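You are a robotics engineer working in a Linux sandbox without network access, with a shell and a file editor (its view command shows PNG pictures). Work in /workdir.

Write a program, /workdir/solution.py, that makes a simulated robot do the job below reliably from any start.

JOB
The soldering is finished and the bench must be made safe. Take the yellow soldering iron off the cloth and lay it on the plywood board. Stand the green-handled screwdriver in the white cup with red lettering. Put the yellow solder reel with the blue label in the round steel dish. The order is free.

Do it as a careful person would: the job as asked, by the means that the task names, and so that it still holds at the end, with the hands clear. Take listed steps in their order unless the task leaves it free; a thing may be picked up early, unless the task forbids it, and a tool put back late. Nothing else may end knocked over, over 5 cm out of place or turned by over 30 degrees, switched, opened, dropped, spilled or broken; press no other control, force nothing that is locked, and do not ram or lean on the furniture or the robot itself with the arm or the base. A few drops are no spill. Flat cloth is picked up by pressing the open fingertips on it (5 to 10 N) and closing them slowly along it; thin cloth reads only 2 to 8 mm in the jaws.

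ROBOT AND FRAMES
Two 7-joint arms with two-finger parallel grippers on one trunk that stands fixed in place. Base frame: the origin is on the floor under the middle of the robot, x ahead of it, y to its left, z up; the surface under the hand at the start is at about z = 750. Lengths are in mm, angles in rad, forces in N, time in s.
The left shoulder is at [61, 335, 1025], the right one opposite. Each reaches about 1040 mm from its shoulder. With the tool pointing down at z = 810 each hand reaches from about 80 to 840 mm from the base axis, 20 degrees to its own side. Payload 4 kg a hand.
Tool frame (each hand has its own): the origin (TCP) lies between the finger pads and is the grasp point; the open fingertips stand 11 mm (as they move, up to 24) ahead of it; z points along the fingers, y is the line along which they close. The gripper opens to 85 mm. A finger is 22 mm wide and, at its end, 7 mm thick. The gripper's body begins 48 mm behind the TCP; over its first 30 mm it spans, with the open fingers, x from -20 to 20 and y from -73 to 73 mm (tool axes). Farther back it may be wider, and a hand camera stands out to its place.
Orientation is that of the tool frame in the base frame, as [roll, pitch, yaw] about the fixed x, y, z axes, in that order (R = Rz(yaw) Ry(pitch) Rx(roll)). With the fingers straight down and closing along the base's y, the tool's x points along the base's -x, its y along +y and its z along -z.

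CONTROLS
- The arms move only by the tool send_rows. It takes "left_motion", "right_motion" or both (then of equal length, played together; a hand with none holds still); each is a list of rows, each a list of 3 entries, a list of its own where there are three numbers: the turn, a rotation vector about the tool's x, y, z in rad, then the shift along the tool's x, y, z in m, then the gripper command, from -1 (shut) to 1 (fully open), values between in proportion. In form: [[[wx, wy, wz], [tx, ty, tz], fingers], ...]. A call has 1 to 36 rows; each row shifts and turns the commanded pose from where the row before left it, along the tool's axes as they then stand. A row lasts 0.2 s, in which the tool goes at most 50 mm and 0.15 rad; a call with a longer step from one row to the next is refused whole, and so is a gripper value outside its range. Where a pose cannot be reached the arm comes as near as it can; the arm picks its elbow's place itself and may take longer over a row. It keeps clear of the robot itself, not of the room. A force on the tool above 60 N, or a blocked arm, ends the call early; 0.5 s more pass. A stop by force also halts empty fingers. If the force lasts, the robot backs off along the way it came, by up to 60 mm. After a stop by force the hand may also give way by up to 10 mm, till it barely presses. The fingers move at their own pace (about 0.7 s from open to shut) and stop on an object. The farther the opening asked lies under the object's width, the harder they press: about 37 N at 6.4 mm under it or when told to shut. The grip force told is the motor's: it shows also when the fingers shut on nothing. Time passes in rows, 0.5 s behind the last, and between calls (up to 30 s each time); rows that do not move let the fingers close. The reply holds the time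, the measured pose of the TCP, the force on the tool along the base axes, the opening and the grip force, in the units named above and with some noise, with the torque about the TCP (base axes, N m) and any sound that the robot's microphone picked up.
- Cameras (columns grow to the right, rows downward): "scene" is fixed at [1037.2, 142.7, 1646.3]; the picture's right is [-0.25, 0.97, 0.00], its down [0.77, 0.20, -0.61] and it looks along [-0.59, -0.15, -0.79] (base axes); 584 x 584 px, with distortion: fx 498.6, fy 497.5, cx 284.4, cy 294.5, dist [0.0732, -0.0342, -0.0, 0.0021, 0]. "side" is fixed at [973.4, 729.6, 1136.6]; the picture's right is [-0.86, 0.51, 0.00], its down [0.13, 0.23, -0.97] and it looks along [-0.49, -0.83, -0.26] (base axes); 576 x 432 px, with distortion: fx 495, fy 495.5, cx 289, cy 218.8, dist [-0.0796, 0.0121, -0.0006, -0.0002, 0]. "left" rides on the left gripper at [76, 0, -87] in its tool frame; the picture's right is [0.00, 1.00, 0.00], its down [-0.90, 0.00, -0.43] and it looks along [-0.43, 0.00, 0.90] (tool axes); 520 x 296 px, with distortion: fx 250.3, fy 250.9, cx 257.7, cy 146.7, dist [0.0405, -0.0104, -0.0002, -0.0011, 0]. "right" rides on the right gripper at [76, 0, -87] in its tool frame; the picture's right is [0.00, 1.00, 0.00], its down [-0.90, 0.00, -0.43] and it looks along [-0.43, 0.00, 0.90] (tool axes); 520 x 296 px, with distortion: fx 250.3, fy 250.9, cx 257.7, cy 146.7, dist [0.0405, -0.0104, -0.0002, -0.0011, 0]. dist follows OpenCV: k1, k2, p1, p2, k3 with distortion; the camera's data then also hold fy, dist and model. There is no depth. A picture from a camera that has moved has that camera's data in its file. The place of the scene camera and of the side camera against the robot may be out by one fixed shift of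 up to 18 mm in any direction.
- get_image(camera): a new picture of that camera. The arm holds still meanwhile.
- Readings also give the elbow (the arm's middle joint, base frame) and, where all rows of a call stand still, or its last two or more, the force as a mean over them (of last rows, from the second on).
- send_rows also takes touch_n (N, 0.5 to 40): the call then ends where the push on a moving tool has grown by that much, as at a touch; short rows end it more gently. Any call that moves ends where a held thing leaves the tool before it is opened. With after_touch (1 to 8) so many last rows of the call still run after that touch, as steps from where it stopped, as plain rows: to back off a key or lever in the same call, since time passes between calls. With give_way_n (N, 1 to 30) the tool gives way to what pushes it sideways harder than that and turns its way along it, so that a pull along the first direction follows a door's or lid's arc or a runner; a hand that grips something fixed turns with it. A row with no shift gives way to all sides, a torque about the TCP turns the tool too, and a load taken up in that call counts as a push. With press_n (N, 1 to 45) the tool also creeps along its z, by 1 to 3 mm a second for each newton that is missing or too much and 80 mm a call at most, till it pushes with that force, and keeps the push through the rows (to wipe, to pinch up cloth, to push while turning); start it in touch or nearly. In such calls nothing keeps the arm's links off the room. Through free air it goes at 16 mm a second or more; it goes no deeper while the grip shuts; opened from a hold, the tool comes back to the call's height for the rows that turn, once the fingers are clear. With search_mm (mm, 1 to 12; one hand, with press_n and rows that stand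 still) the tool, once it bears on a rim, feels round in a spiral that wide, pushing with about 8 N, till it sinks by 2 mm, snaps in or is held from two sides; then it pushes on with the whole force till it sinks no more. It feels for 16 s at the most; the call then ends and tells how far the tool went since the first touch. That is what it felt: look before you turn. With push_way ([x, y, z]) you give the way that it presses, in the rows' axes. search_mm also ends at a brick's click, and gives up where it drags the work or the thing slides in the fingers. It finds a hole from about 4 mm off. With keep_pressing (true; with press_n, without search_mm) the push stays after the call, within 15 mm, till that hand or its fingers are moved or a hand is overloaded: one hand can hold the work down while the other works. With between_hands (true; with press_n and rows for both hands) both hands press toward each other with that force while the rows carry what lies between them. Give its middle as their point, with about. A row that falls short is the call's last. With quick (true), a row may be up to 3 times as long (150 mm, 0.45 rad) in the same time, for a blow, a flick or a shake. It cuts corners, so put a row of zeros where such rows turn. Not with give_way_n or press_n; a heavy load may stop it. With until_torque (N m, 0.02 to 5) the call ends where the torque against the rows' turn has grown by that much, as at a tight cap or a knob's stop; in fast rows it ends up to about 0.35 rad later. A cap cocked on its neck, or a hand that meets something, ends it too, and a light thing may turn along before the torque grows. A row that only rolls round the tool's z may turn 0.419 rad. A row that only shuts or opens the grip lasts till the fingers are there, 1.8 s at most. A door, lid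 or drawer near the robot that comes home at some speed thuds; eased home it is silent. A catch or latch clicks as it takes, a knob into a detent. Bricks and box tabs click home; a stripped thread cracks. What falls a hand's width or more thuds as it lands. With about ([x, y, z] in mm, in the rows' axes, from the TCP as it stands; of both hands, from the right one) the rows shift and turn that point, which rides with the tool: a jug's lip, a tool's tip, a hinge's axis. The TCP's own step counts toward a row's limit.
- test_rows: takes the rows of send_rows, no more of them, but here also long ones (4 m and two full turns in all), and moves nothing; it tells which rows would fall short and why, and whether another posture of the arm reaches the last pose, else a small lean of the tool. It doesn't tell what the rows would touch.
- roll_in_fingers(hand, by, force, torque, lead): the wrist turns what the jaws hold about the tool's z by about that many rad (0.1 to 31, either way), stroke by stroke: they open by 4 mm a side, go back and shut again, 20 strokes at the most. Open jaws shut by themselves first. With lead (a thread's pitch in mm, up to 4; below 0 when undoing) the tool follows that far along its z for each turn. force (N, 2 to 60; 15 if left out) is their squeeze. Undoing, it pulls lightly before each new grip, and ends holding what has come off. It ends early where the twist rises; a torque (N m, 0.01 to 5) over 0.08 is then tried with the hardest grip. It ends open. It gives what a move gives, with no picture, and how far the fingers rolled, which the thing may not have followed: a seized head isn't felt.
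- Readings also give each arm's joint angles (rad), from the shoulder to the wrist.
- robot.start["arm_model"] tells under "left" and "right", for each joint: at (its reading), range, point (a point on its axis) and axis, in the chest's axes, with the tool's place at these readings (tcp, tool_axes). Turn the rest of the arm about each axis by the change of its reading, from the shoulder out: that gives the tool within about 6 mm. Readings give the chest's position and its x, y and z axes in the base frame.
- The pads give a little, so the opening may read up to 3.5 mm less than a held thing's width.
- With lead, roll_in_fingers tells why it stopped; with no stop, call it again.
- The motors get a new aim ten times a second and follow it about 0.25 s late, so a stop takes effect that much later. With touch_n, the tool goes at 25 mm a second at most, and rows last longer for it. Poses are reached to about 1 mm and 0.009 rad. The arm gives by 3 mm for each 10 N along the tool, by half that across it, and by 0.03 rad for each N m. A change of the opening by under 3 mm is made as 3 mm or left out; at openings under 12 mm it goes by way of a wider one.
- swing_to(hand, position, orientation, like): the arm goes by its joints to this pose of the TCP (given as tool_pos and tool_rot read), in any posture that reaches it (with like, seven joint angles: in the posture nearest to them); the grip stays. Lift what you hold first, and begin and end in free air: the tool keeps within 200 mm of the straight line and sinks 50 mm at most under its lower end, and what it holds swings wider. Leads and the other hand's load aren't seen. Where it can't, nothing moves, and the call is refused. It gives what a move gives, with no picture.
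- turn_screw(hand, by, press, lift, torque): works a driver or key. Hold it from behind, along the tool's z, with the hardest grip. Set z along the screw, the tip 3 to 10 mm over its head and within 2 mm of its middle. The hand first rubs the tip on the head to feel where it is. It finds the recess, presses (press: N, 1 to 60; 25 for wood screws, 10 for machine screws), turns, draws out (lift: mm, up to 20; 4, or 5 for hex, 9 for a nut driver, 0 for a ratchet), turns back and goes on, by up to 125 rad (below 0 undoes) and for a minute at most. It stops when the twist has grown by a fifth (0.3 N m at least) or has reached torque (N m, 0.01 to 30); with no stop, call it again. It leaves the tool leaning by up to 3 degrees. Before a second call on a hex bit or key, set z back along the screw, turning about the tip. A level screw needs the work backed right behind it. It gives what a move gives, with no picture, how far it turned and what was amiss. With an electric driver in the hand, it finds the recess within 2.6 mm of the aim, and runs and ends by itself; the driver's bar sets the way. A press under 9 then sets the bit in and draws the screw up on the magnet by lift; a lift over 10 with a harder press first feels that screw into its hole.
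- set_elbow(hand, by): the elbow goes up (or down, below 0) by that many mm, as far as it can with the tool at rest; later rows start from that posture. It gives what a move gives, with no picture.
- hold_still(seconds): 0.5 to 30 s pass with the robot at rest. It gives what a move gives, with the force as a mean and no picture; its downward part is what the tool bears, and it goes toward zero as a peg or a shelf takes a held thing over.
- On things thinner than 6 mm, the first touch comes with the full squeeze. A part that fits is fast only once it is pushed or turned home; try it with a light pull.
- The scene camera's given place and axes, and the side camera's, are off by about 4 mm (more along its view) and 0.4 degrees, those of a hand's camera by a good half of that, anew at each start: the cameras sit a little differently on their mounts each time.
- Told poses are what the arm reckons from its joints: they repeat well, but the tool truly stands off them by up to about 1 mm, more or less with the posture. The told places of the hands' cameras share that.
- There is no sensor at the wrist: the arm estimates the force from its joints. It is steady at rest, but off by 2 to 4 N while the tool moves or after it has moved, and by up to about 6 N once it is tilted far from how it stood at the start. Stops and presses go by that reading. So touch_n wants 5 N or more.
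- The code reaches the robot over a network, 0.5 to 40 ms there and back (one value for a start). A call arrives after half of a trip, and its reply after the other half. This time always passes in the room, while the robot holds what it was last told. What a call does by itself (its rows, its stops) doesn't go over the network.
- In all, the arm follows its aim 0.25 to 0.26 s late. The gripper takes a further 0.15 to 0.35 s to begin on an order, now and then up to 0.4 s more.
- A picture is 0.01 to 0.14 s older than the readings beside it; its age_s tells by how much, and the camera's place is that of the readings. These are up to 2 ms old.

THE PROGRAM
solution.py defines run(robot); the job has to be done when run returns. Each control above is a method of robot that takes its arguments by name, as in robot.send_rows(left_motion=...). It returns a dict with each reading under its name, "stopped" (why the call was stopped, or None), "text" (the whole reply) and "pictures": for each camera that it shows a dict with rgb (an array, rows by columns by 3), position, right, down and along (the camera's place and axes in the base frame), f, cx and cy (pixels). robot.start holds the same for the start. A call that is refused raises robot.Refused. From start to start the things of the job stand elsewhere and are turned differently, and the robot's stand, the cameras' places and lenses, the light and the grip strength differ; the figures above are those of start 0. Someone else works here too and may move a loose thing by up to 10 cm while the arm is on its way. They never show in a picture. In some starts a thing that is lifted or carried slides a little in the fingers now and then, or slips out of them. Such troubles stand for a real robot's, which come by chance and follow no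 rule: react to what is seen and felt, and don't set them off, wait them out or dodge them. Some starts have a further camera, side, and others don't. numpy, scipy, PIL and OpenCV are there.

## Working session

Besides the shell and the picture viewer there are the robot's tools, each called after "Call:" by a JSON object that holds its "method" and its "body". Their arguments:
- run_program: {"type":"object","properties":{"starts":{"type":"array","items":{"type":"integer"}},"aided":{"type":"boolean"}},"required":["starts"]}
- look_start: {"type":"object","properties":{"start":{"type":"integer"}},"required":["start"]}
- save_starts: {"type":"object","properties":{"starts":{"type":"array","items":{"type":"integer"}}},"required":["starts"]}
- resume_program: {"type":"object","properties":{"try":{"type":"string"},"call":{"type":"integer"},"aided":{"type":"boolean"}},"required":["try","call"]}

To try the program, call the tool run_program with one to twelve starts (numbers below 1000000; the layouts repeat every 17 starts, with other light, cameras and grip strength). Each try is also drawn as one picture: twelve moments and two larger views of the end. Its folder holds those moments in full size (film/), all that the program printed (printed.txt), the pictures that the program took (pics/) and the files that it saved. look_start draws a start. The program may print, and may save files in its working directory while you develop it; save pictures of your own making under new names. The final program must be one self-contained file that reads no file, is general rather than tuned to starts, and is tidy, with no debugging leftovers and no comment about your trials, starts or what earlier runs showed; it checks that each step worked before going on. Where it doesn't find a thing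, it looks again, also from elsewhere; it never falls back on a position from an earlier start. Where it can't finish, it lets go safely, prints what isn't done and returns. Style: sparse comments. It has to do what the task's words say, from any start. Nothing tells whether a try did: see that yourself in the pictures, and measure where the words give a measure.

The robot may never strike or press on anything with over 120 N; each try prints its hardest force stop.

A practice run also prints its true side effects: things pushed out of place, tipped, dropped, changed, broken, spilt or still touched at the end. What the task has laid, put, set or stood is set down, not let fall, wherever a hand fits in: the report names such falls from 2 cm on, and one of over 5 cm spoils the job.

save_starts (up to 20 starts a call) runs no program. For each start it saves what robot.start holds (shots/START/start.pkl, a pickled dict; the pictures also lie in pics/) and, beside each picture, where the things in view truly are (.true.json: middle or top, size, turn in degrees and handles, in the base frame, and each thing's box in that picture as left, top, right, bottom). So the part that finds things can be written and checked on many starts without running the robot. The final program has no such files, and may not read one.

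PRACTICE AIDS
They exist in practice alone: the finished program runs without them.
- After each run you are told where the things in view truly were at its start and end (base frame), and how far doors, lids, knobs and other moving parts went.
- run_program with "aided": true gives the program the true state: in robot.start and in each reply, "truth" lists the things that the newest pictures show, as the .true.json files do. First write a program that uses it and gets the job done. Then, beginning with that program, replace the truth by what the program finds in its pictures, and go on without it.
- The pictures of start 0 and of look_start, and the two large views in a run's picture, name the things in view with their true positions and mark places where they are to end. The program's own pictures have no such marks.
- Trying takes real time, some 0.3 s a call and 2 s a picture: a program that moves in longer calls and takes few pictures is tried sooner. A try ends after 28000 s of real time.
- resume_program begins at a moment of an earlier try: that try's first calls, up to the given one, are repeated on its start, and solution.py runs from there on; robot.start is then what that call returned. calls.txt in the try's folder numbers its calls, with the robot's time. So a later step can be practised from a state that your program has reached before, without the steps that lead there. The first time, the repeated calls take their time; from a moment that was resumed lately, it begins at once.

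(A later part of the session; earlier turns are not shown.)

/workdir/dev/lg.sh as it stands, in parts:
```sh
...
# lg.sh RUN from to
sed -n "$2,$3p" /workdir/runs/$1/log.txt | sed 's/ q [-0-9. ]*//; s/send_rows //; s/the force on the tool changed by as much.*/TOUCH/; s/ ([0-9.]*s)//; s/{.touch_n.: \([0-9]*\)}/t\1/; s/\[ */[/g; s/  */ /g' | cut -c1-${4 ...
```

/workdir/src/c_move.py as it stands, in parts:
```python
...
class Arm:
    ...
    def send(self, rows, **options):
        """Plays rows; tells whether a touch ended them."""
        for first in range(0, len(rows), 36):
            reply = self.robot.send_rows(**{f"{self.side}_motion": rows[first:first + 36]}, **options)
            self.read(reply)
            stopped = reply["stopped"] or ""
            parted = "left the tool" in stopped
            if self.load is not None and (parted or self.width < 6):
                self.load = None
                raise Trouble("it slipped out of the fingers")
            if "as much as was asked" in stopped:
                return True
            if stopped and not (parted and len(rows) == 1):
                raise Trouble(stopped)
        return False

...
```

Call:
{"method": "run_program", "body": {"starts": [51,52,53,54,55,56]}}

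```text
start 51: the program ran to its end; ended at 179 s after 89 calls; force stops 0; side effects: none; picture: runs/023_start51/film.png
truly, at the start (base frame, mm): soldering iron middle [854.0, 65.0, 762.0], turned 90.0 degrees; plywood work board middle [694.0, -20.0, 761.0], turned 90.0 degrees; green screwdriver middle [472.0, -157.0, 756.0], turned 148.0 degrees; white tool cup middle [342.0, -108.0, 803.0], turned 13.0 degrees; solder reel middle [323.0, 194.0, 763.0], turned 86.0 degrees; steel parts dish middle [403.0, 108.0, 757.0], turned -59.0 degrees; red screwdriver middle [575.0, 175.0, 756.0], turned 160.0 degrees; black board brush middle [555.0, 15.0, 758.0], turned 87.0 degrees; red glue box middle [675.0, 360.0, 810.0], turned 95.0 degrees; dark phone mid-frame middle [350.0, 400.0, 753.0], turned 90.0 degrees
truly, at the end (base frame, mm): soldering iron middle [691.0, -25.0, 778.0], turned 93.0 degrees; plywood work board middle [694.0, -20.0, 761.0], turned 90.0 degrees; green screwdriver middle [358.0, -131.0, 809.0], turned 125.0 degrees; white tool cup middle [342.0, -108.0, 803.0], turned 13.0 degrees; solder reel middle [417.0, 102.0, 768.0], turned 69.0 degrees; steel parts dish middle [404.0, 107.0, 757.0], turned -59.0 degrees; flux tin middle [380.0, -400.0, 760.0], turned 90.0 degrees; dark phone mid-frame middle [350.0, 400.0, 753.0], turned 90.0 degrees; white adaptor box middle [565.0, -650.0, 780.0], turned 86.0 degrees
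truly, parts that move: tweezers leg turns from 0 (shut) to 5 (open) degrees: -0 at the start, -0 to -0 on the way, -0 at the end
All three things are in their places.

start 52: the program ran to its end; ended at 217 s after 108 calls; force stops 0; side effects: none; picture: runs/023_start52/film.png
truly, at the start (base frame, mm): soldering iron middle [804.0, 115.0, 762.0], turned 90.0 degrees; plywood work board middle [644.0, 30.0, 761.0], turned 90.0 degrees; green screwdriver middle [232.0, 4.0, 756.0], turned -103.0 degrees; white tool cup middle [344.0, -154.0, 803.0], turned -129.0 degrees; solder reel middle [447.0, 337.0, 763.0], turned 11.0 degrees; steel parts dish middle [392.0, 195.0, 757.0], turned 95.0 degrees; red screwdriver middle [525.0, 225.0, 756.0], turned 160.0 degrees; steel tweezers middle [514.0, -110.0, 754.0], turned 93.0 degrees; tweezers leg middle [520.0, -120.0, 754.0], turned to -0.0 degrees (shut 0.0, open 5.0); black board brush middle [505.0, 65.0, 758.0], turned 87.0 degrees; red glue box middle [625.0, 410.0, 810.0], turned 95.0 degrees
truly, at the end (base frame, mm): soldering iron middle [639.0, 26.0, 777.0], turned 94.0 degrees; plywood work board middle [644.0, 30.0, 761.0], turned 90.0 degrees; green screwdriver middle [356.0, -178.0, 809.0], turned 106.0 degrees; white tool cup middle [344.0, -154.0, 803.0], turned -129.0 degrees; solder reel middle [394.0, 181.0, 768.0], turned 11.0 degrees; steel parts dish middle [391.0, 196.0, 757.0], turned 95.0 degrees; dark phone mid-frame middle [300.0, 450.0, 753.0], turned 90.0 degrees; flux tin middle [330.0, -350.0, 760.0], turned 90.0 degrees; white adaptor box middle [515.0, -600.0, 780.0], turned 86.0 degrees; red glue box middle [625.0, 410.0, 810.0], turned 95.0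 degrees; pale phone mid-frame middle [540.0, -330.0, 753.0], turned 95.0 degrees
truly, parts that move: tweezers leg turns from 0 (shut) to 5 (open) degrees: -0 at the start, -0 to -0 on the way, -0 at the end
All three things are in their places.

start 53: the program ran to its end; ended at 224 s after 109 calls; force stops 0; side effects: none; picture: runs/023_start53/film.png
truly, at the start (base frame, mm): soldering iron middle [804.0, 165.0, 762.0], turned 90.0 degrees; plywood work board middle [644.0, 80.0, 761.0], turned 90.0 degrees; green screwdriver middle [278.0, 48.0, 756.0], turned -45.0 degrees; white tool cup middle [425.0, -322.0, 803.0], turned -2.0 degrees; solder reel middle [422.0, 406.0, 763.0], turned -179.0 degrees; steel parts dish middle [405.0, 160.0, 757.0], turned -11.0 degrees; red screwdriver middle [525.0, 275.0, 756.0], turned 160.0 degrees; red glue box middle [625.0, 460.0, 810.0], turned 95.0 degrees; black board brush middle [505.0, 115.0, 758.0], turned 87.0 degrees; red tool kit box middle [640.0, 452.0, 771.0], turned 84.0 degrees; dark phone mid-frame middle [300.0, 500.0, 753.0], turned 90.0 degrees; steel tweezers middle [514.0, -60.0, 754.0], turned 93.0 degrees; tweezers leg middle [520.0, -70.0, 754.0], turned to -0.0 degrees (shut 0.0, open 5.0); white usb cable middle [674.0, 490.0, 754.0]
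truly, at the end (base frame, mm): soldering iron middle [639.0, 74.0, 777.0], turned 92.0 degrees; plywood work board middle [644.0, 80.0, 761.0], turned 90.0 degrees; green screwdriver middle [428.0, -344.0, 808.0], turned 103.0 degrees; white tool cup middle [425.0, -322.0, 803.0], turned -2.0 degrees; solder reel middle [405.0, 175.0, 768.0], turned -179.0 degrees; steel parts dish middle [406.0, 160.0, 757.0], turned -11.0 degrees; dark phone mid-frame middle [300.0, 500.0, 753.0], turned 90.0 degrees; white adaptor box middle [515.0, -550.0, 780.0], turned 86.0 degrees; flux tin middle [330.0, -300.0, 760.0], turned 90.0 degrees; red glue box middle [625.0, 460.0, 810.0], turned 95.0 degrees
truly, parts that move: tweezers leg turns from 0 (shut) to 5 (open) degrees: -0 at the start, -0 to -0 on the way, -0 at the end; red main switch turns from -12 (shut) to 12 (open) degrees: 12 at the start, 12 to 12 on the way, 12 at the end
All three things are in their places.

start 54: the program ran to its end; ended at 211 s after 112 calls; force stops 0; side effects: none; picture: runs/023_start54/film.png
truly, at the start (base frame, mm): soldering iron middle [804.0, 115.0, 762.0], turned 90.0 degrees; plywood work board middle [644.0, 30.0, 761.0], turned 90.0 degrees; green screwdriver middle [345.0, -63.0, 756.0], turned 73.0 degrees; white tool cup middle [263.0, -218.0, 803.0], turned -72.0 degrees; solder reel middle [275.0, 245.0, 763.0], turned 59.0 degrees; steel parts dish middle [374.0, 136.0, 757.0], turned 62.0 degrees; steel tweezers middle [514.0, -110.0, 754.0], turned 93.0 degrees; tweezers leg middle [520.0, -120.0, 754.0], turned to -0.0 degrees (shut 0.0, open 5.0); red screwdriver middle [525.0, 225.0, 756.0], turned 160.0 degrees; black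 board brush middle [505.0, 65.0, 758.0], turned 87.0 degrees; red glue box middle [625.0, 410.0, 810.0], turned 95.0 degrees
truly, at the end (base frame, mm): soldering iron middle [642.0, 27.0, 778.0], turned 90.0 degrees; plywood work board middle [644.0, 30.0, 761.0], turned 90.0 degrees; green screwdriver middle [238.0, -232.0, 809.0], turned 33.0 degrees; white tool cup middle [263.0, -218.0, 803.0], turned -72.0 degrees; solder reel middle [388.0, 130.0, 768.0], turned 59.0 degrees; steel parts dish middle [375.0, 137.0, 757.0], turned 62.0 degrees; dark phone mid-frame middle [300.0, 450.0, 753.0], turned 90.0 degrees; flux tin middle [330.0, -350.0, 760.0], turned 90.0 degrees; white adaptor box middle [515.0, -600.0, 780.0], turned 86.0 degrees; red glue box middle [625.0, 410.0, 810.0], turned 95.0 degrees; pale phone mid-frame middle [540.0, -330.0, 753.0], turned 95.0 degrees
truly, parts that move: tweezers leg turns from 0 (shut) to 5 (open) degrees: -0 at the start, -0 to -0 on the way, -0 at the end
All three things are in their places.

start 55: the program ran to its end; ended at 213 s after 111 calls; force stops 0; side effects: none; picture: runs/023_start55/film.png
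truly, at the start (base frame, mm): soldering iron middle [804.0, 115.0, 762.0], turned 90.0 degrees; plywood work board middle [644.0, 30.0, 761.0], turned 90.0 degrees; green screwdriver middle [355.0, -27.0, 756.0], turned 97.0 degrees; white tool cup middle [335.0, -177.0, 803.0], turned -102.0 degrees; solder reel middle [260.0, 195.0, 763.0], turned 7.0 degrees; steel parts dish middle [446.0, -84.0, 757.0], turned -72.0 degrees; steel tweezers middle [514.0, -110.0, 754.0], turned 93.0 degrees; tweezers leg middle [520.0, -120.0, 754.0], turned to -0.0 degrees (shut 0.0, open 5.0); flux tin middle [330.0, -350.0, 760.0], turned 90.0 degrees; pale phone mid-frame middle [540.0, -330.0, 753.0], turned 95.0 degrees; iron stand middle [733.0, -153.0, 792.0], turned 90.0 degrees
truly, at the end (base frame, mm): soldering iron middle [643.0, 22.0, 778.0], turned 90.0 degrees; plywood work board middle [644.0, 30.0, 761.0], turned 90.0 degrees; green screwdriver middle [346.0, -202.0, 809.0], turned 129.0 degrees; white tool cup middle [335.0, -177.0, 803.0], turned -102.0 degrees; solder reel middle [446.0, -99.0, 768.0], turned -8.0 degrees; steel parts dish middle [448.0, -85.0, 757.0], turned -72.0 degrees; dark phone mid-frame middle [300.0, 450.0, 753.0], turned 90.0 degrees; flux tin middle [330.0, -350.0, 760.0], turned 90.0 degrees; white adaptor box middle [515.0, -600.0, 780.0], turned 86.0 degrees; red glue box middle [625.0, 410.0, 810.0], turned 95.0 degrees; pale phone mid-frame middle [540.0, -330.0, 753.0], turned 95.0 degrees
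truly, parts that move: tweezers leg turns from 0 (shut) to 5 (open) degrees: -0 at the start, -0 to -0 on the way, -0 at the end
All three things are in their places.

start 56: the program ran to its end; ended at 254 s after 131 calls; force stops 0; side effects: none; picture: runs/023_start56/film.png
truly, at the start (base frame, mm): soldering iron middle [804.0, 165.0, 762.0], turned 90.0 degrees; plywood work board middle [644.0, 80.0, 761.0], turned 90.0 degrees; green screwdriver middle [344.0, 174.0, 756.0], turned 106.0 degrees; white tool cup middle [272.0, -30.0, 803.0], turned 117.0 degrees; solder reel middle [283.0, 293.0, 763.0], turned 34.0 degrees; steel parts dish middle [394.0, 393.0, 757.0], turned -32.0 degrees; steel tweezers middle [514.0, -60.0, 754.0], turned 93.0 degrees; tweezers leg middle [520.0, -70.0, 754.0], turned to -0.0 degrees (shut 0.0, open 5.0); black board brush middle [505.0, 115.0, 758.0], turned 87.0 degrees; dark phone mid-frame middle [300.0, 500.0, 753.0], turned 90.0 degrees; flux tin middle [330.0, -300.0, 760.0], turned 90.0 degrees; red glue box middle [625.0, 460.0, 810.0], turned 95.0 degrees; pale phone mid-frame middle [540.0, -280.0, 753.0], turned 95.0 degrees; red screwdriver middle [525.0, 275.0, 756.0], turned 160.0 degrees; red tool kit box middle [640.0, 452.0, 771.0], turned 84.0 degrees; iron stand middle [733.0, -103.0, 792.0], turned 90.0 degrees
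truly, at the end (base frame, mm): soldering iron middle [642.0, 76.0, 778.0], turned 91.0 degrees; plywood work board middle [644.0, 80.0, 761.0], turned 90.0 degrees; green screwdriver middle [249.0, -13.0, 809.0], turned -40.0 degrees; white tool cup middle [272.0, -30.0, 803.0], turned 117.0 degrees; solder reel middle [390.0, 378.0, 768.0], turned -10.0 degrees; steel parts dish middle [393.0, 392.0, 757.0], turned -32.0 degrees; dark phone mid-frame middle [300.0, 500.0, 753.0], turned 90.0 degrees; white adaptor box middle [515.0, -550.0, 780.0], turned 86.0 degrees; flux tin middle [330.0, -300.0, 760.0], turned 90.0 degrees; red glue box middle [625.0, 460.0, 810.0], turned 95.0 degrees
truly, parts that move: tweezers leg turns from 0 (shut) to 5 (open) degrees: -0 at the start, -0 to 4.7 on the way, -0 at the end
stand_screwdriver: the screwdriver is no longer in sight
stand_screwdriver: it slipped out of the fingers
All three things are in their places.
```

```bash
cd /workdir && awk '/== stand_screwdriver/{f=1} f' runs/023_start56/log.txt | sed 's/ q [-0-9. ]*//; s/send_rows //; s/the force on the tool changed by as much.*/TOUCH/; s/ ([0-9.]*s)//; s/{.touch_n.: \([0-9]*\)}/t\1/; s/\[ */[/g; s/  */ /g; s/ F \[[^]]*\]//' | cut -c1-110 | sed -n 1,72p
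```

```text
 134.3 == stand_screwdriver
 137.8 #63 left 14 [249.6 -38. 1021.8] w 84.8
 137.8 see 64 cup [271. -26.]@0 s0.98 g1.3
 137.8 see fixed screwdriver [353.6 158.4]@107 s0.81 g-1.5 [733. 169.8]@46 s0.36 g-0.7 [948.3 1.4]@97 s0.18 g-
 137.8 see 4 screwdriver [348.2 144.2]@108 s0.91 g-0.6 [194.4 102.1]@89 s0.35 g3.1 [720.5 160.9]@65 s0.32 g0.8
 137.8 see 5 screwdriver [650.7 -434.4]@162 s0.25 g-0.5 [715.1 -454.4]@-18 s0.11 g-2.9
 140.5 #65 left 8 [327.6 133.7 925.1] w 84.8
 140.5 see 66 screwdriver [349.7 153.9]@107 s0.99 g-0.1
 141.5 #67 left 2 [327.7 132.9 965.3] w 84.8
 144.1 #68 swing_to left 0 [329.5 480.4 1110.5] w 84.8
 151.7 #69 right 35 [371.8 81.3 868.6] w 63.6
 153.6 #70 set_elbow right 0 {'by': 31.94644862339419} [371.8 81.2 869.1] w 63.6
 154.9 #71 right 1 [371.8 81.2 869.1] w 36.4
 154.9 see 72 screwdriver [348.1 152.5]@106 s0.98 g-0.4
 158.1 #73 right 13 t8 [359.4 111.4 816.1] w 36.4
 158.1 see 74 screwdriver
 158.1 PRINT stand_screwdriver: the screwdriver is no longer in sight
 158.1 == back_off
 160.3 #75 right 8 [373.7 62.7 903.1] w 36.4
 160.3 == -> back_off 
 160.3 == -> stand_screwdriver 
 160.3 == stand_screwdriver
 161.8 #76 right 1 [372.7 62.7 902.6] w 85.2
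 163.9 #77 right 8 [283.4 -46.4 1023.2] w 85.2
 163.9 see 78 cup [269.2 -29.3]@0 s0.96 g0.7
 166.2 #79 right 8 [359.5 131.4 923.4] w 85.2
 166.2 see 80 screwdriver
 167.2 #81 right 2 [359.7 131.3 965.5] w 85.2
 173.9 #82 swing_to right 0 [329.9 -479.9 1109.8] w 85.2
 173.9 see fixed screwdriver [498.3 -49.3]@115 s0.91 g-0.7 [732.9 169.8]@47 s0.36 g-0.8
 173.9 see 84 screwdriver [497.1 -64.8]@110 s0.87 g1.5 [708.9 157.6]@-153 s0.40 g-0.1 [190.8 88.5]@-108 s0.28 
 173.9 see 85 screwdriver [494.8 -57.2]@108 s0.67 g-0.6 [650.7 -434.4]@163 s0.25 g-0.8 [715.5 -454.5]@-18 s0.1
 178.4 #86 right 15 [485.6 -28.6 925.5] w 85.2
 178.4 see 87 screwdriver [500.8 -53.4]@112 s0.99 g-0.1
 185.2 #88 right 31 [529.6 -122.3 872. ] w 85.2
 188.1 #89 set_elbow right 0 {'by': 132.23367135054286} [529.5 -122.3 872. ] w 85.2
 189.4 #90 right 1 [529.7 -122.5 872. ] w 36.4
 189.4 see 91 screwdriver [493.7 -52.2]@113 s0.98 g-0.1
 192.8 #92 right 14 t8 [509.6 -91.4 814.9] w 36.4
 192.8 see 93 screwdriver [494.1 -52.8]@112 s1.00 g-0.1
 194.1 #94 right 3 t8 [508. -86.3 803.6] w 36.4
 198.3 #95 right 20 t6 [501.6 -69.6 775.3] w 36.8stopped in row 18 (right hand): TOUCH
 199.7 #97 right 1 [501.9 -70.1 776.6] w 16.8
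 200.5 #98 right 5 [501.7 -70.2 789.1] w 16.8stopped in row 3 (right hand): the held thing left the tool; the 
 200.5 PRINT stand_screwdriver: it slipped out of the fingers
 200.5 == back_off
 201.6 #99 right 1 [501.6 -70.3 789.1] w 26.4
 203.7 #100 right 8 [520.8 -116.9 875.9] w 26.4
 203.7 == -> back_off 
 203.7 == -> stand_screwdriver 
 203.7 == screwdriver_is_in_cup
 203.7 == -> screwdriver_is_in_cup False
 203.7 == stand_screwdriver
 205.2 #101 right 1 [520.8 -116.7 875.5] w 85.2
 207.8 #102 right 10 [281. -50.1 1023.5] w 85.2
 207.8 see 103 cup [269.3 -29.3]@0 s0.97 g0.8
 210.2 #104 right 9 [506.8 -72.2 923.8] w 85.2
 210.2 see 105 screwdriver [487. -55.1]@115 s1.00 g-0.1
 212.4 #106 right 8 [518.2 -122.7 872.2] w 85.2
 213.9 #107 right 1 [518.3 -122.9 872.3] w 36.4
 213.9 see 108 screwdriver [486.1 -53.6]@115 s0.99 g-0.0
 217.3 #109 right 14 t8 [504.2 -92.4 815.7] w 36.4
 217.3 see 110 screwdriver [486.7 -54.1]@115 s1.00 g-0.1
 218.6 #111 right 3 t8 [501.3 -86. 805.4] w 36.4
 222.5 #112 right 21 t6 [495.4 -71.7 777.3] w 36.4stopped in row 17 (right hand): TOUCH
 223.8 #114 right 1 [495.3 -71.8 777. ] w 14.0
 225.3 #115 right 5 [494.7 -72.1 811.7] w 14.0
 233.1 #116 right 36 [334.8 -66.2 983.7] w 14.4
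 233.1 inhand 117 droop 12 [22. 0.1 44.5] []
 233.1 see 117 cup [276.6 -29.1]@0 s0.94 g-0.2
 234.6 #118 right 4 [339.9 -66.1 987.6] w 14.4
 234.6 inhand 119 droop 14 [21.5 0.1 45.7] []
```

```bash
cd /workdir && cat build.sh && wc -l src/*.py && cat src/a_head.py src/b_see.py
```

```text
#!/bin/sh
cd /workdir
cat src/*.py > solution.py
[ "$1" = final ] || cat dev/shim.py >> solution.py
python3 -m py_compile solution.py
   77 src/a_head.py
  246 src/b_see.py
  247 src/c_move.py
  536 src/d_job.py
 1106 total
"""Makes the soldering bench safe: iron on the board, reel in the dish, screwdriver in the cup.

Lengths are in mm and angles in rad, in the robot's base frame unless a name says otherwise.
"""
from collections import namedtuple

import cv2
import numpy as np
from scipy.spatial.transform import Rotation

TABLE = 750.0
OVER_ALL = TABLE + 125
BENCH_MIDDLE, BENCH_HALF = np.array([570.0, 70.0]), np.array([420.0, 610.0])
X, Y, UP = np.eye(3)


class Trouble(Exception):
    """A step did not work out."""


def unit(v):
    return np.asarray(v, float) / np.linalg.norm(v)


def heading(yaw):
    return np.array([np.cos(yaw), np.sin(yaw), 0.0])


def turn(axis, angle):
    return Rotation.from_rotvec(np.asarray(axis, float) * angle).as_matrix()


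def wrap(angle):
    return (angle + np.pi) % (2 * np.pi) - np.pi


def ramp(x, zero, one):
    return np.clip((x - zero) / (one - zero), 0, 1)


def apart(p, q):
    return float(np.linalg.norm(np.subtract(p[:2], q[:2])))


def angles(count):
    return np.arange(count) * 2 * np.pi / count


class Pose(namedtuple("Pose", "pos rot")):
    def __matmul__(self, other):
        return Pose(self.place(other.pos), self.rot @ other.rot)

    def place(self, points):
        return self.pos + np.asarray(points, float) @ self.rot.T

    def inverse(self):
        return Pose(-self.pos @ self.rot, self.rot.T)

    def moved(self, shift):
        return Pose(self.pos + shift, self.rot)

    def back(self, distance):
        return self.moved(-distance * self.rot[:, 2])

    def at_least(self, height):
        return self.moved(UP * max(height - self.pos[2], 0))

    def angle_to(self, other):
        return float(Rotation.from_matrix(self.rot.T @ other.rot).magnitude())


class Found(namedtuple("Found", "pos yaw score grow")):
    @property
    def frame(self):
        return Pose(self.pos, turn(UP, self.yaw))


# ---------------------------------------------------------------- seeing

CLOTH_TINT = np.array([1.158, 1.0, 0.816])


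class View:
    """A picture with its camera, and soft maps of the colours that matter."""

    def __init__(self, picture, gains=1.0):
        self.eye = np.array(picture["position"], float)
        self.axes = np.array([picture["right"], picture["down"], picture["along"]], float)
        self.focal = np.array([picture["f"], picture.get("fy", picture["f"])])
        self.centre = np.array([picture["cx"], picture["cy"]])
        self.dist = np.array(picture.get("dist", np.zeros(5)), float)
        raw = np.asarray(picture["rgb"], float)
        rgb = np.where(raw > 250, np.maximum(raw * gains, raw[..., 1:2]), raw * gains).clip(0, 255)
        self.rgb = rgb = cv2.GaussianBlur(rgb.astype(np.float32), (0, 0), 0.6) + 4
        r, b = np.log(rgb[..., 0] / rgb[..., 1]), np.log(rgb[..., 2] / rgb[..., 1])
        level = rgb.max(axis=2)
        plain = ramp(np.hypot(r - 0.03, b + 0.02), 0.21, 0.12)
        warm = ramp(r, -0.25, -0.12) * ramp(level, 70, 110)
        glare = ramp(rgb[..., 1], 230, 252)
        self.maps = {
            "yellow": ramp(b - 0.5 * np.abs(r), -0.40, -0.58) * ramp(r, 0.45, 0.3) * warm,
            "glossy yellow": ramp(0.35 * glare - b - 1.5 * r, 0.18, 0.45) * warm,
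            "blue": ramp(b - r, 0.25, 0.6) * ramp(b, 0.05, 0.2) * ramp(level, 60, 90),
            "green": ramp(r, 0.0, -0.22) * ramp(b, -0.08, -0.25) * ramp(level, 25, 45),
            "brown": ramp(r + 0.25 * b, 0.14, 0.24) * ramp(r, 0.8, 0.65) * ramp(b, 0.0, -0.1),
            "steel": ramp(b - r, -0.28, -0.15) * ramp(b - r, 0.45, 0.3) * ramp(level, 45, 70),
            "grey": plain * ramp(level, 55, 85),
            "white": plain * ramp(level, 105, 160),
        }
        # Wood is brown or covered by the iron, and wider than the brown lines of the cloth's pattern.
        self.maps["wood"] = cv2.morphologyEx(np.maximum(self.maps["brown"], self.maps["glossy yellow"]),
                                             cv2.MORPH_OPEN, np.ones((7, 7)))
        self.seen = np.ones(level.shape, np.uint8)

    def pixels(self, points):
        q = (np.asarray(points, float) - self.eye) @ self.axes.T
        depth = np.maximum(q[..., 2], 1e-3)
        x, y = np.clip(q[..., 0] / depth, -1.6, 1.6), np.clip(q[..., 1] / depth, -1.6, 1.6)
        k1, k2, p1, p2, k3 = self.dist
        rr = x * x + y * y
        radial = 1 + rr * (k1 + rr * (k2 + rr * k3))
        return np.stack([x * radial + 2 * p1 * x * y + p2 * (rr + 2 * x * x),
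                         y * radial + p1 * (rr + 2 * y * y) + 2 * p2 * x * y], -1) * self.focal + self.centre

    def hide(self, points):
        """Ignores the part of the picture that a convex body covers."""
        cv2.fillConvexPoly(self.seen, cv2.convexHull(self.pixels(points).round().astype(np.int32)), 0)

    def colour_at(self, colour, points):
        """The colour map at a 2-d array of points; NaN where they are not seen."""
        image = np.where(self.seen, self.maps[colour], np.nan).astype(np.float32)
        return cv2.remap(image, self.pixels(points).astype(np.float32), None, cv2.INTER_LINEAR, borderValue=np.nan)

    def sample(self, colour, xy, z):
        return self.colour_at(colour, np.concatenate([xy, np.full(xy.shape[:-1] + (1,), z)], -1))

    def share(self, colour, xy, z):
        return float(seen_mean(self.sample(colour, xy[None], z))[0])


class Camera:
    """Takes pictures, with a white balance that gives the cloth's pale ground its proper tint."""

    def __init__(self, robot, name):
        self.robot, self.name, self.gains = robot, name, np.ones(3)
        view = View(robot.start["pictures"][name])
        spots = np.array([[(x, y, TABLE) for y in range(-450, 351, 6)] for x in range(560, 901, 6)])
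        cloth = cv2.remap(view.rgb, view.pixels(spots).astype(np.float32), None, cv2.INTER_LINEAR)
        cloth = cloth[cloth[..., 1] > 4]
        if len(cloth) > 1000:
            pale = cloth[cloth[:, 1] > np.median(cloth[:, 1])]
            self.gains = (CLOTH_TINT / np.median(pale / pale[:, 1:2], axis=0)).clip(0.7, 1.4)

    def view(self):
        return View(self.robot.get_image(camera=self.name)["pictures"][self.name], self.gains)


def seen_mean(values, unseen=0.0):
    count = np.isfinite(values).sum(-1)
    return np.where(count, np.nansum(values, -1) / np.maximum(count, 1), unseen)


def circle(count):
    return np.c_[np.cos(angles(count)), np.sin(angles(count))]


def patch(xs, ys):
    return np.array([(x, y) for x in xs for y in ys], float)


class Round:
    """An upright round thing, described on the level of its top."""
    yaws = [0.0]
    sides = [slice(None)]

    def __init__(self, colour, z, radius, foot_radius, height, band, sure, marks=(), in_view=0.35):
        self.colour, self.z, self.band, self.sure, self.marks, self.in_view = colour, z, band, sure, marks, in_view
        self.radius, self.foot_radius, self.height = radius, foot_radius, height
        self.blob, self.fill, self.extent = 2 * radius, 0.08, radius + 45

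    def outline(self, view, centres, yaw, z):
        normals = circle(48)
        shrink = self.height / max(view.eye[2] - z + self.height, self.height + 1)
        foot = ((view.eye[:2] - centres) * shrink)[:, None] + normals * self.foot_radius * (1 - shrink)
        beyond = (foot * normals).sum(-1, keepdims=True) > self.radius
        return centres[:, None] + np.where(beyond, foot, normals * self.radius), normals


class Oblong:
    """A long thing seen from above, with a width at its rear and at its front; its yaw points to the front."""
    sides = [slice(0, 16), slice(16, 32)]

    def __init__(self, colour, z, length, widths, band, sure, marks=(), in_view=0.35, ends=(1, -1)):
        self.colour, self.z, self.band, self.sure, self.marks, self.in_view = colour, z, band, sure, marks, in_view
        self.blob, self.fill, self.extent = 0.7 * min(widths), 0.3, 1.5 * min(length, 120)
        self.yaws = angles(60)[:60 // len(ends)]
        edge = list(zip(np.linspace(-0.45, 0.45, 16) * length, np.linspace(*widths, 16) / 2))
        across = np.linspace(-0.5, 0.5, 6) * (min(widths) - 2 * band)
        self.points = np.array([(x, s * y) for s in (1, -1) for x, y in edge]
                               + [(s * length / 2, y) for s in ends for y in across])
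        self.normals = np.array([(0, s) for s in (1, -1) for _ in edge] + [(s, 0) for s in ends for _ in across])

    def outline(self, view, centres, yaw, z):
        spin = turn(UP, yaw)[:2, :2]
        return centres[:, None] + self.points @ spin.T, self.normals @ spin.T


# A mark is a colour, the places where it shows on the thing, and the share of them that is enough.
SHAPES = {
    "iron": Oblong("glossy yellow", TABLE + 12, 108, (18, 24.5), band=4, sure=0.6, ends=(1,),
                   marks=[("yellow", patch(range(-40, 41, 20), (-6, 0, 6)), 0.4),
                          ("steel", patch((115, 125, 135), (-6, -2, 2, 6)), 0.35)]),
    "board": Oblong("wood", TABLE + 16, 266, (108, 108), band=8, sure=0.68, in_view=0.85,
                    marks=[("brown", patch(range(-100, 101, 40), (-30, 0, 30)), 0.6)]),
    "screwdriver": Oblong("green", TABLE + 7, 50, (13.5, 13.5), band=4, sure=0.6,
                          marks=[("green", patch(range(-20, 21, 8), (0,)), 0.8)]),
    "cup": Round("white", TABLE + 105, 47.5, 45, 105, band=5, sure=0.65),
    "dish": Round("grey", TABLE + 14, 32.5, 27, 14, band=4, sure=0.7, in_view=0.75,
                  marks=[("grey", np.r_[20 * circle(8), 10 * circle(4)], 0.8)]),
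    "reel": Round("blue", TABLE + 26, 22.5, 0, 0, band=4, sure=0.55,
                  marks=[("blue", 14 * circle(12), 0.4), ("yellow", 24.5 * circle(24), 0.25)]),
}


def match(shape, view, centres, yaw, z, read):
    """How well the shape's colour fills its outline, and nothing round it, at each of the centres."""
    points, normals = shape.outline(view, centres, yaw, z)
    step = read(shape.colour, points - shape.band * normals) - read(shape.colour, points + shape.band * normals)
    weakest = np.min([seen_mean(step[:, side]) for side in shape.sides], axis=0)
    score = (seen_mean(step) + weakest) / 2 * ramp(np.isfinite(step).mean(-1) - shape.in_view, -0.25, 0)
    for colour, places, enough in shape.marks:
        shown = seen_mean(read(colour, centres[:, None] + places @ turn(UP, yaw)[:2, :2].T), 0.7 * enough)
        score *= 0.4 + 0.6 * ramp(shown, 0, enough)
    return score


def refine(shape, view, centre, yaw, z):
    """Pulls the outline onto the colour's edge; also gives by how much the edge lies farther out."""
    grow = 0.0
    for span in (1.6, 1.1, 0.8):
        points, normals = shape.outline(view, centre[None], yaw, z)
        points = points[0]
        offsets = grow + np.linspace(-span, span, 41) * shape.band
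        profile = view.sample(shape.colour, points[:, None] + offsets[:, None] * normals[:, None], z)
        drop = np.maximum(profile[:, :-4] - profile[:, 4:], 0)
        good = np.isfinite(drop).all(1) & (drop.sum(1) > 1.2)
        if good.sum() < 8:
            break
        sharp = drop[good] ** 3
        edge = sharp @ offsets[2:-2] / sharp.sum(1)
        arm, n = (points - centre)[good], normals[good]
        terms = np.c_[n, (arm[:, 0] * n[:, 1] - arm[:, 1] * n[:, 0]) / 50, np.ones(len(n))]
        weight, prior = np.ones(len(n)), np.diag([0.05, 0.05, 0.05 if len(shape.yaws) > 1 else 1e6, 0.5])
        for _ in range(6):
            step = np.linalg.solve(terms.T * weight @ terms + prior, terms.T * weight @ edge)
            weight = 1 / (1 + ((edge - terms @ step) / (0.2 * shape.band)) ** 2)
        centre, yaw, grow = centre + step[:2], yaw + step[2] / 50, step[3]
    return centre, yaw, grow


def blade_way(view, centre, yaw, z):
    """The screwdriver's yaw toward its blade: a white cap lies behind the green grip, a small green cone ahead."""
    def votes(way):
        ahead = heading(way)[:2]
        return (view.share("green", centre + np.outer(np.arange(36, 41), ahead), z)
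                + 0.7 * view.share("white", centre - np.outer(np.arange(27, 33), ahead), z))
    return max(yaw, yaw + np.pi, key=votes)


def search(view, name, near=None, within=140.0, z=None, count=1):
    """The best fits of a thing in the picture, near a place or anywhere on the bench."""
    shape = SHAPES[name]
    z = shape.z if z is None else z
    middle, half = (BENCH_MIDDLE, BENCH_HALF) if near is None else (np.asarray(near)[:2], np.full(2, within))
    cell = shape.band / 3
    axes = [np.arange(m - h - shape.extent, m + h + shape.extent, cell) for m, h in zip(middle, half)]
    grid = np.stack(np.meshgrid(*axes, indexing="ij"), -1)
    plans = {colour: view.sample(colour, grid, z) for colour in {shape.colour, *(mark[0] for mark in shape.marks)}}

    def read(colour, xy):
        index = np.rint((xy - grid[0, 0]) / cell).astype(int)
        return plans[colour][index[..., 0].clip(0, len(axes[0]) - 1), index[..., 1].clip(0, len(axes[1]) - 1)]

    density = cv2.blur(np.nan_to_num(plans[shape.colour]), (int(shape.blob / cell),) * 2)
    centres = grid[::2, ::2][(density[::2, ::2] > shape.fill) & (np.abs(grid[::2, ::2] - middle) <= half).all(-1)]
    if not len(centres):
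        return []
    scores = np.array([match(shape, view, centres, yaw, z, read) for yaw in shape.yaws])
    rank = scores.max(0) - (0 if near is None else 3e-4 * np.linalg.norm(centres - middle, axis=1))
    fits = []
    while len(fits) < count and rank.max() > 0.1:
        j = rank.argmax()
        centre, yaw, grow = refine(shape, view, centres[j], shape.yaws[scores[:, j].argmax()], z)
        if name == "screwdriver":
            yaw = blade_way(view, centre, yaw, z)
        fits.append(Found(np.r_[centre, z], wrap(yaw), float(scores[:, j].max()), float(grow)))
        rank[np.linalg.norm(centres - centres[j], axis=1) < 60] = 0
    return fits


def recognise(view, name, near, within=140.0, z=None, leniency=0.0):
    """The thing, if a close picture shows it beyond doubt; else None."""
    shape = SHAPES[name]
    for fit in search(view, name, near, within, z):
        if fit.score > shape.sure - leniency and abs(fit.grow) < 0.8 * shape.band:
            return fit
    return None


def likely(name, views, least_score=0.2):
    """Where distant pictures suggest the thing is, the places they agree on first."""
    fits = [fit for view in views for fit in search(view, name, count=3) if fit.score > least_score]

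    def support(fit):
        return sum(other.score ** 2 for other in fits if apart(fit.pos, other.pos) < 50), fit.score

    guesses = []
    for fit in sorted(fits, key=support, reverse=True):
        if all(apart(fit.pos, guess.pos) > 60 for guess in guesses):
            guesses.append(fit)
    return guesses
```

```bash
cd /workdir && cat src/c_move.py
```

```text
# ---------------------------------------------------------------- moving

CAMERA = np.array([76.0, 0.0, -87.0])
SIGHT = unit([-0.2, 0.0, 0.98])
# Obstacles are upright cylinders: x, y, radius, top.
POST, END_WALL = (0.0, 0.0, 35.0, np.inf), (600.0, -5620.0, 5000.0, np.inf)


def down(yaw):
    """Fingers straight down, with the camera on the side that yaw points to."""
    return turn(UP, yaw) @ np.diag([1.0, -1.0, -1.0])


def tips_ahead(opening):
    return np.sqrt(57.15 ** 2 - (opening / 2 - 5.5) ** 2) - 32.5


def finger_parts(opening):
    """Corners of convex bodies, in the tool frame, that cover the fingers."""
    half, tip = opening / 2, tips_ahead(opening)
    pad = [(half - 1, tip + 1), (half + 8, tip + 1), (half - 1, tip - 38), (half + 12, tip - 38)]
    link = [(half - 1, tip - 34), (half + 22, tip - 38), (0.5 * half + 55, -60), (8, -60)]
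    return [[(x, side * y, z) for y, z in part for x in (-depth, depth)]
            for part, depth in ((pad, 12), (link, 20)) for side in (1, -1)]


def hand_balls(opening):
    """Balls (x, y, z, radius) in the tool frame that stand for the hand."""
    half, tip = opening / 2, tips_ahead(opening)
    finger = [(half + 3, tip - 12, 12), (half + 9, tip - 38, 18), (0.5 * half + 30, -55, 24)]
    body = [(-85, 42), (-135, 45), (-190, 50), (-250, 50), (-310, 60)]
    fittings = [(*CAMERA, 30), (60, 25, -152, 25), (60, -25, -152, 25), (-42, 0, -92, 22)]
    return np.array([(0, side * y, z, r) for y, z, r in finger for side in (1, -1)]
                    + [(0, 0, z, r) for z, r in body] + fittings)


def gap(balls, obstacles):
    """The least distance between balls and obstacles."""
    cylinders = np.array(obstacles)[:, None]
    beside = np.linalg.norm(balls[:, :2] - cylinders[..., :2], axis=-1) - cylinders[..., 2]
    above = balls[:, 2] - cylinders[..., 3]
    return float((np.hypot(beside.clip(0), above.clip(0)) - balls[:, 3]).min())


def tilt_and_yaw(rot):
    axis = np.cross(-UP, rot[:, 2])
    tilt = axis * np.arctan2(np.linalg.norm(axis), -rot[2, 2]) / max(np.linalg.norm(axis), 1e-9)
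    ahead = turn(tilt, -1)[:2] @ rot[:, 0]
    return tilt, np.arctan2(ahead[1], ahead[0])


def between(start, end, step, long_way=False):
    """Poses along the straight way, at most step apart; the hand turns about the vertical the short or long way."""
    (tilt, yaw), (end_tilt, end_yaw) = tilt_and_yaw(start.rot), tilt_and_yaw(end.rot)
    spin = wrap(end_yaw - yaw)
    if long_way:
        spin -= np.copysign(2 * np.pi, spin)
    turning = (abs(spin) + np.linalg.norm(end_tilt - tilt)) / min(0.13, 0.006 * step)
    count = int(max(np.linalg.norm(end.pos - start.pos) / step, turning)) + 1
    return [Pose(start.pos + t * (end.pos - start.pos), turn(tilt + t * (end_tilt - tilt), 1) @ down(yaw + t * spin))
            for t in np.arange(1, count + 1) / count]


Posture = namedtuple("Posture", "joints elbow wrist")


class Arm:
    def __init__(self, robot, side):
        self.robot, self.side, self.sign = robot, side, 1 if side == "left" else -1
        model = robot.start["arm_model"][side]
        shoulder, elbow, wrist = np.array(model["point"])[[1, 3, 5]]
        self.shoulder = shoulder + robot.start["chest position"]
        self.upper, self.fore, self.hand = np.linalg.norm(np.diff([shoulder, elbow, wrist, model["tcp"]], axis=0), axis=1)
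        self.fixtures = [POST, END_WALL] + [(x, y, 60, z + 70) for x, y, z in self.shoulder * [[1, 1, 1], [1, -1, 1]]]
        self.limits = np.array(model["range"])[:, 1]
        self.home = Pose(np.array([330.0, 480.0 * self.sign, TABLE + 360]), down(np.pi / 2 * self.sign))
        self.camera = Camera(robot, side)
        self.opening = 85.0
        self.load = None
        self.read(robot.start)

    def read(self, reply):
        rot = Rotation.from_euler("xyz", reply[f"{self.side}_tool_rot"]).as_matrix()
        self.pose = Pose(np.array(reply[f"{self.side}_tool_pos"], float), rot)
        self.width = reply[f"{self.side}_width"]
        self.elbow = np.array(reply[f"{self.side}_elbow"], float)

    def view(self):
        view = self.camera.view()
        for part in finger_parts(self.width):
            view.hide(self.pose.place(part))
        return view

    def posture(self, pose):
        """How the arm reaches a pose with its elbow up; None if it does not."""
        wrist = pose.back(self.hand).pos
        span = np.linalg.norm(wrist - self.shoulder)
        if not 245 < span < self.upper + self.fore - 1:
            return None
        line = (wrist - self.shoulder) / span
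        foot = (span ** 2 + self.upper ** 2 - self.fore ** 2) / (2 * span)
        elbow = self.shoulder + foot * line + np.sqrt(self.upper ** 2 - foot ** 2) * unit(UP - line * line[2])
        upper, fore = unit(elbow - self.shoulder), unit(wrist - elbow)
        q1, q4 = np.arctan2(line[1], line[0]), np.arccos(upper @ fore)
        q2 = np.arctan2(upper @ heading(q1), upper[2])
        rest = (turn(UP, q1) @ turn(Y, q2 + q4)).T @ pose.rot @ turn(UP, np.pi)
        q5, q6 = np.arctan2(rest[1, 2], rest[0, 2]), np.arccos(rest[2, 2].clip(-1, 1))
        q7 = np.arctan2(rest[2, 1], -rest[2, 0])
        joints = np.array([-self.sign * q1, q2, 0, q4, self.sign * q5, q6, self.sign * q7])
        return Posture(joints, elbow, wrist) if (np.abs(joints) < self.limits - 0.02).all() else None

    def balls(self, pose, opening=None):
        balls = hand_balls(self.width if opening is None else opening)
        if self.load is not None:
            balls = np.r_[balls, self.load]
        return np.c_[pose.place(balls[:, :3]), balls[:, 3]]

    def clearance(self, pose, posture, obstacles, opening=None):
        forearm = np.linspace(np.r_[posture.elbow, 55], np.r_[posture.wrist, 50], 5)
        return gap(np.r_[self.balls(pose, opening), forearm], self.fixtures + obstacles)

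    def effort(self, pose, obstacles, opening=None):
        """A cost that grows as a pose comes near the arm's limits or an obstacle; infinite if it can't be taken."""
        posture = self.posture(pose)
        if posture is None:
            return np.inf
        _, _, _, q4, q5, q6, q7 = np.abs(posture.joints)
        room = self.clearance(pose, posture, obstacles, opening)
        if room < 6 or q5 > 2.0 or q6 < 0.3 or q7 > 2.85:
            return np.inf
        strains = ramp(np.array([q4, q4, q5, q6, q6, q7, room]), np.array([0.7, 2.0, 0.8, 0.8, 1.7, 1.5, 50]),
                       np.array([0.1, 2.5, 2.0, 0.3, 2.0, 2.85, 6]))
        return float((strains ** 2).sum())

    def send(self, rows, **options):
        """Plays rows; tells whether a touch ended them."""
        for first in range(0, len(rows), 36):
            reply = self.robot.send_rows(**{f"{self.side}_motion": rows[first:first + 36]}, **options)
            self.read(reply)
            stopped = reply["stopped"] or ""
            parted = "left the tool" in stopped
            if self.load is not None and (parted or self.width < 6):
                self.load = None
                raise Trouble("it slipped out of the fingers")
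            if "as much as was asked" in stopped:
                return True
            if stopped and not (parted and len(rows) == 1):
                raise Trouble(stopped)
        return False

    def follow(self, poses, **options):
        steps = [before.inverse() @ after for before, after in zip([self.pose] + poses, poses)]
        return self.send([[Rotation.from_matrix(step.rot).as_rotvec().tolist(), (step.pos / 1000).tolist(),
                           self.opening / 42.5 - 1] for step in steps], **options)

    def glide(self, goal, step=15.0):
        self.follow(between(self.pose, goal, step))

    def creep(self, goal):
        if self.follow(between(self.pose, goal, 5.0), touch_n=8):
            raise Trouble("the hand met something on its way")

    def feel(self, goal, slow_for):
        """Goes toward a pose, the last part slowly; tells whether a touch stopped it."""
        way = goal.pos - self.pose.pos
        slow_from = goal.moved(-way * min(slow_for / np.linalg.norm(way), 0.9))
        return self.follow(between(self.pose, slow_from, 4.0) + between(slow_from, goal, 1.5), touch_n=6)

    def press(self, force):
        self.follow([self.pose] * 8, press_n=force)

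    def fingers(self, opening):
        self.opening = float(opening)
        self.follow([self.pose])

    def open(self):
        if self.opening < 85:
            self.fingers(85)

    def route(self, goal, obstacles, floor):
        """The lowest way up, across and down that keeps the hand and its load over floor and off the obstacles."""
        step = 40.0 if self.load is None else 20.0
        for height in np.arange(min(self.pose.pos[2], goal.pos[2]), TABLE + 400, 20):
            start, end = self.pose.at_least(height), goal.at_least(height)
            for long_way in (False, True):
                across = between(start, end, step, long_way)
                if self.is_free([start] + across, obstacles, floor):
                    return between(self.pose, start, step / 2) + across + between(end, goal, step / 2)
        return None

    def is_free(self, poses, obstacles, floor):
        before = None
        for pose in poses:
            posture, balls = self.posture(pose), self.balls(pose)
            if posture is None or (balls[:, 2] - balls[:, 3]).min() < floor:
                return False
            if before is not None and np.abs(posture.joints - before.joints).max() > 0.6:
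                return False
            if self.clearance(pose, posture, obstacles) < 5:
                return False
            before = posture
        return True

    def is_at(self, goal):
        return np.linalg.norm(self.pose.pos - goal.pos) < 12 and self.pose.angle_to(goal) < 0.08

    def travel(self, goal, obstacles, floor=OVER_ALL):
        self.follow(self.route(goal, obstacles, floor) or [])
        if not self.is_at(goal):
            self.swing(self.high_over(goal))
            self.follow(self.route(goal, obstacles, floor) or between(self.pose, goal, 15.0))
        if not self.is_at(goal):
            raise Trouble("the arm did not get there")
        self.raise_elbow()

    def raise_elbow(self):
        posture = self.posture(self.pose)
        if posture and posture.elbow[2] - self.elbow[2] > 25:
            self.read(self.robot.set_elbow(hand=self.side, by=float(posture.elbow[2] - self.elbow[2])))

    def high_over(self, pose):
        """A pose high enough to swing from, shifted toward or away from the shoulder as reach demands."""
        high = pose.at_least(OVER_ALL + (90 if self.load is None else 170))
        inward = unit((self.shoulder - pose.pos) * [1, 1, 0])
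        for shift in (0, 30, -30, 60, -60, 100, 150):
            if self.posture(high.moved(shift * inward)):
                return high.moved(shift * inward)
        return high

    def swing(self, goal):
        """Rises, then goes by the joints."""
        posture, high = self.posture(goal), self.high_over(self.pose)
        if posture is None:
            raise Trouble("the place is out of reach")
        if high.pos[2] > self.pose.pos[2]:
            self.glide(high, 25.0)
        reply = self.robot.swing_to(hand=self.side, position=goal.pos.tolist(), like=posture.joints.tolist(),
                                    orientation=Rotation.from_matrix(goal.rot).as_euler("xyz").tolist())
        self.read(reply)
        if reply["stopped"]:
            raise Trouble(reply["stopped"])

    def park(self):
        if not self.is_at(self.home):
            self.swing(self.home)
```

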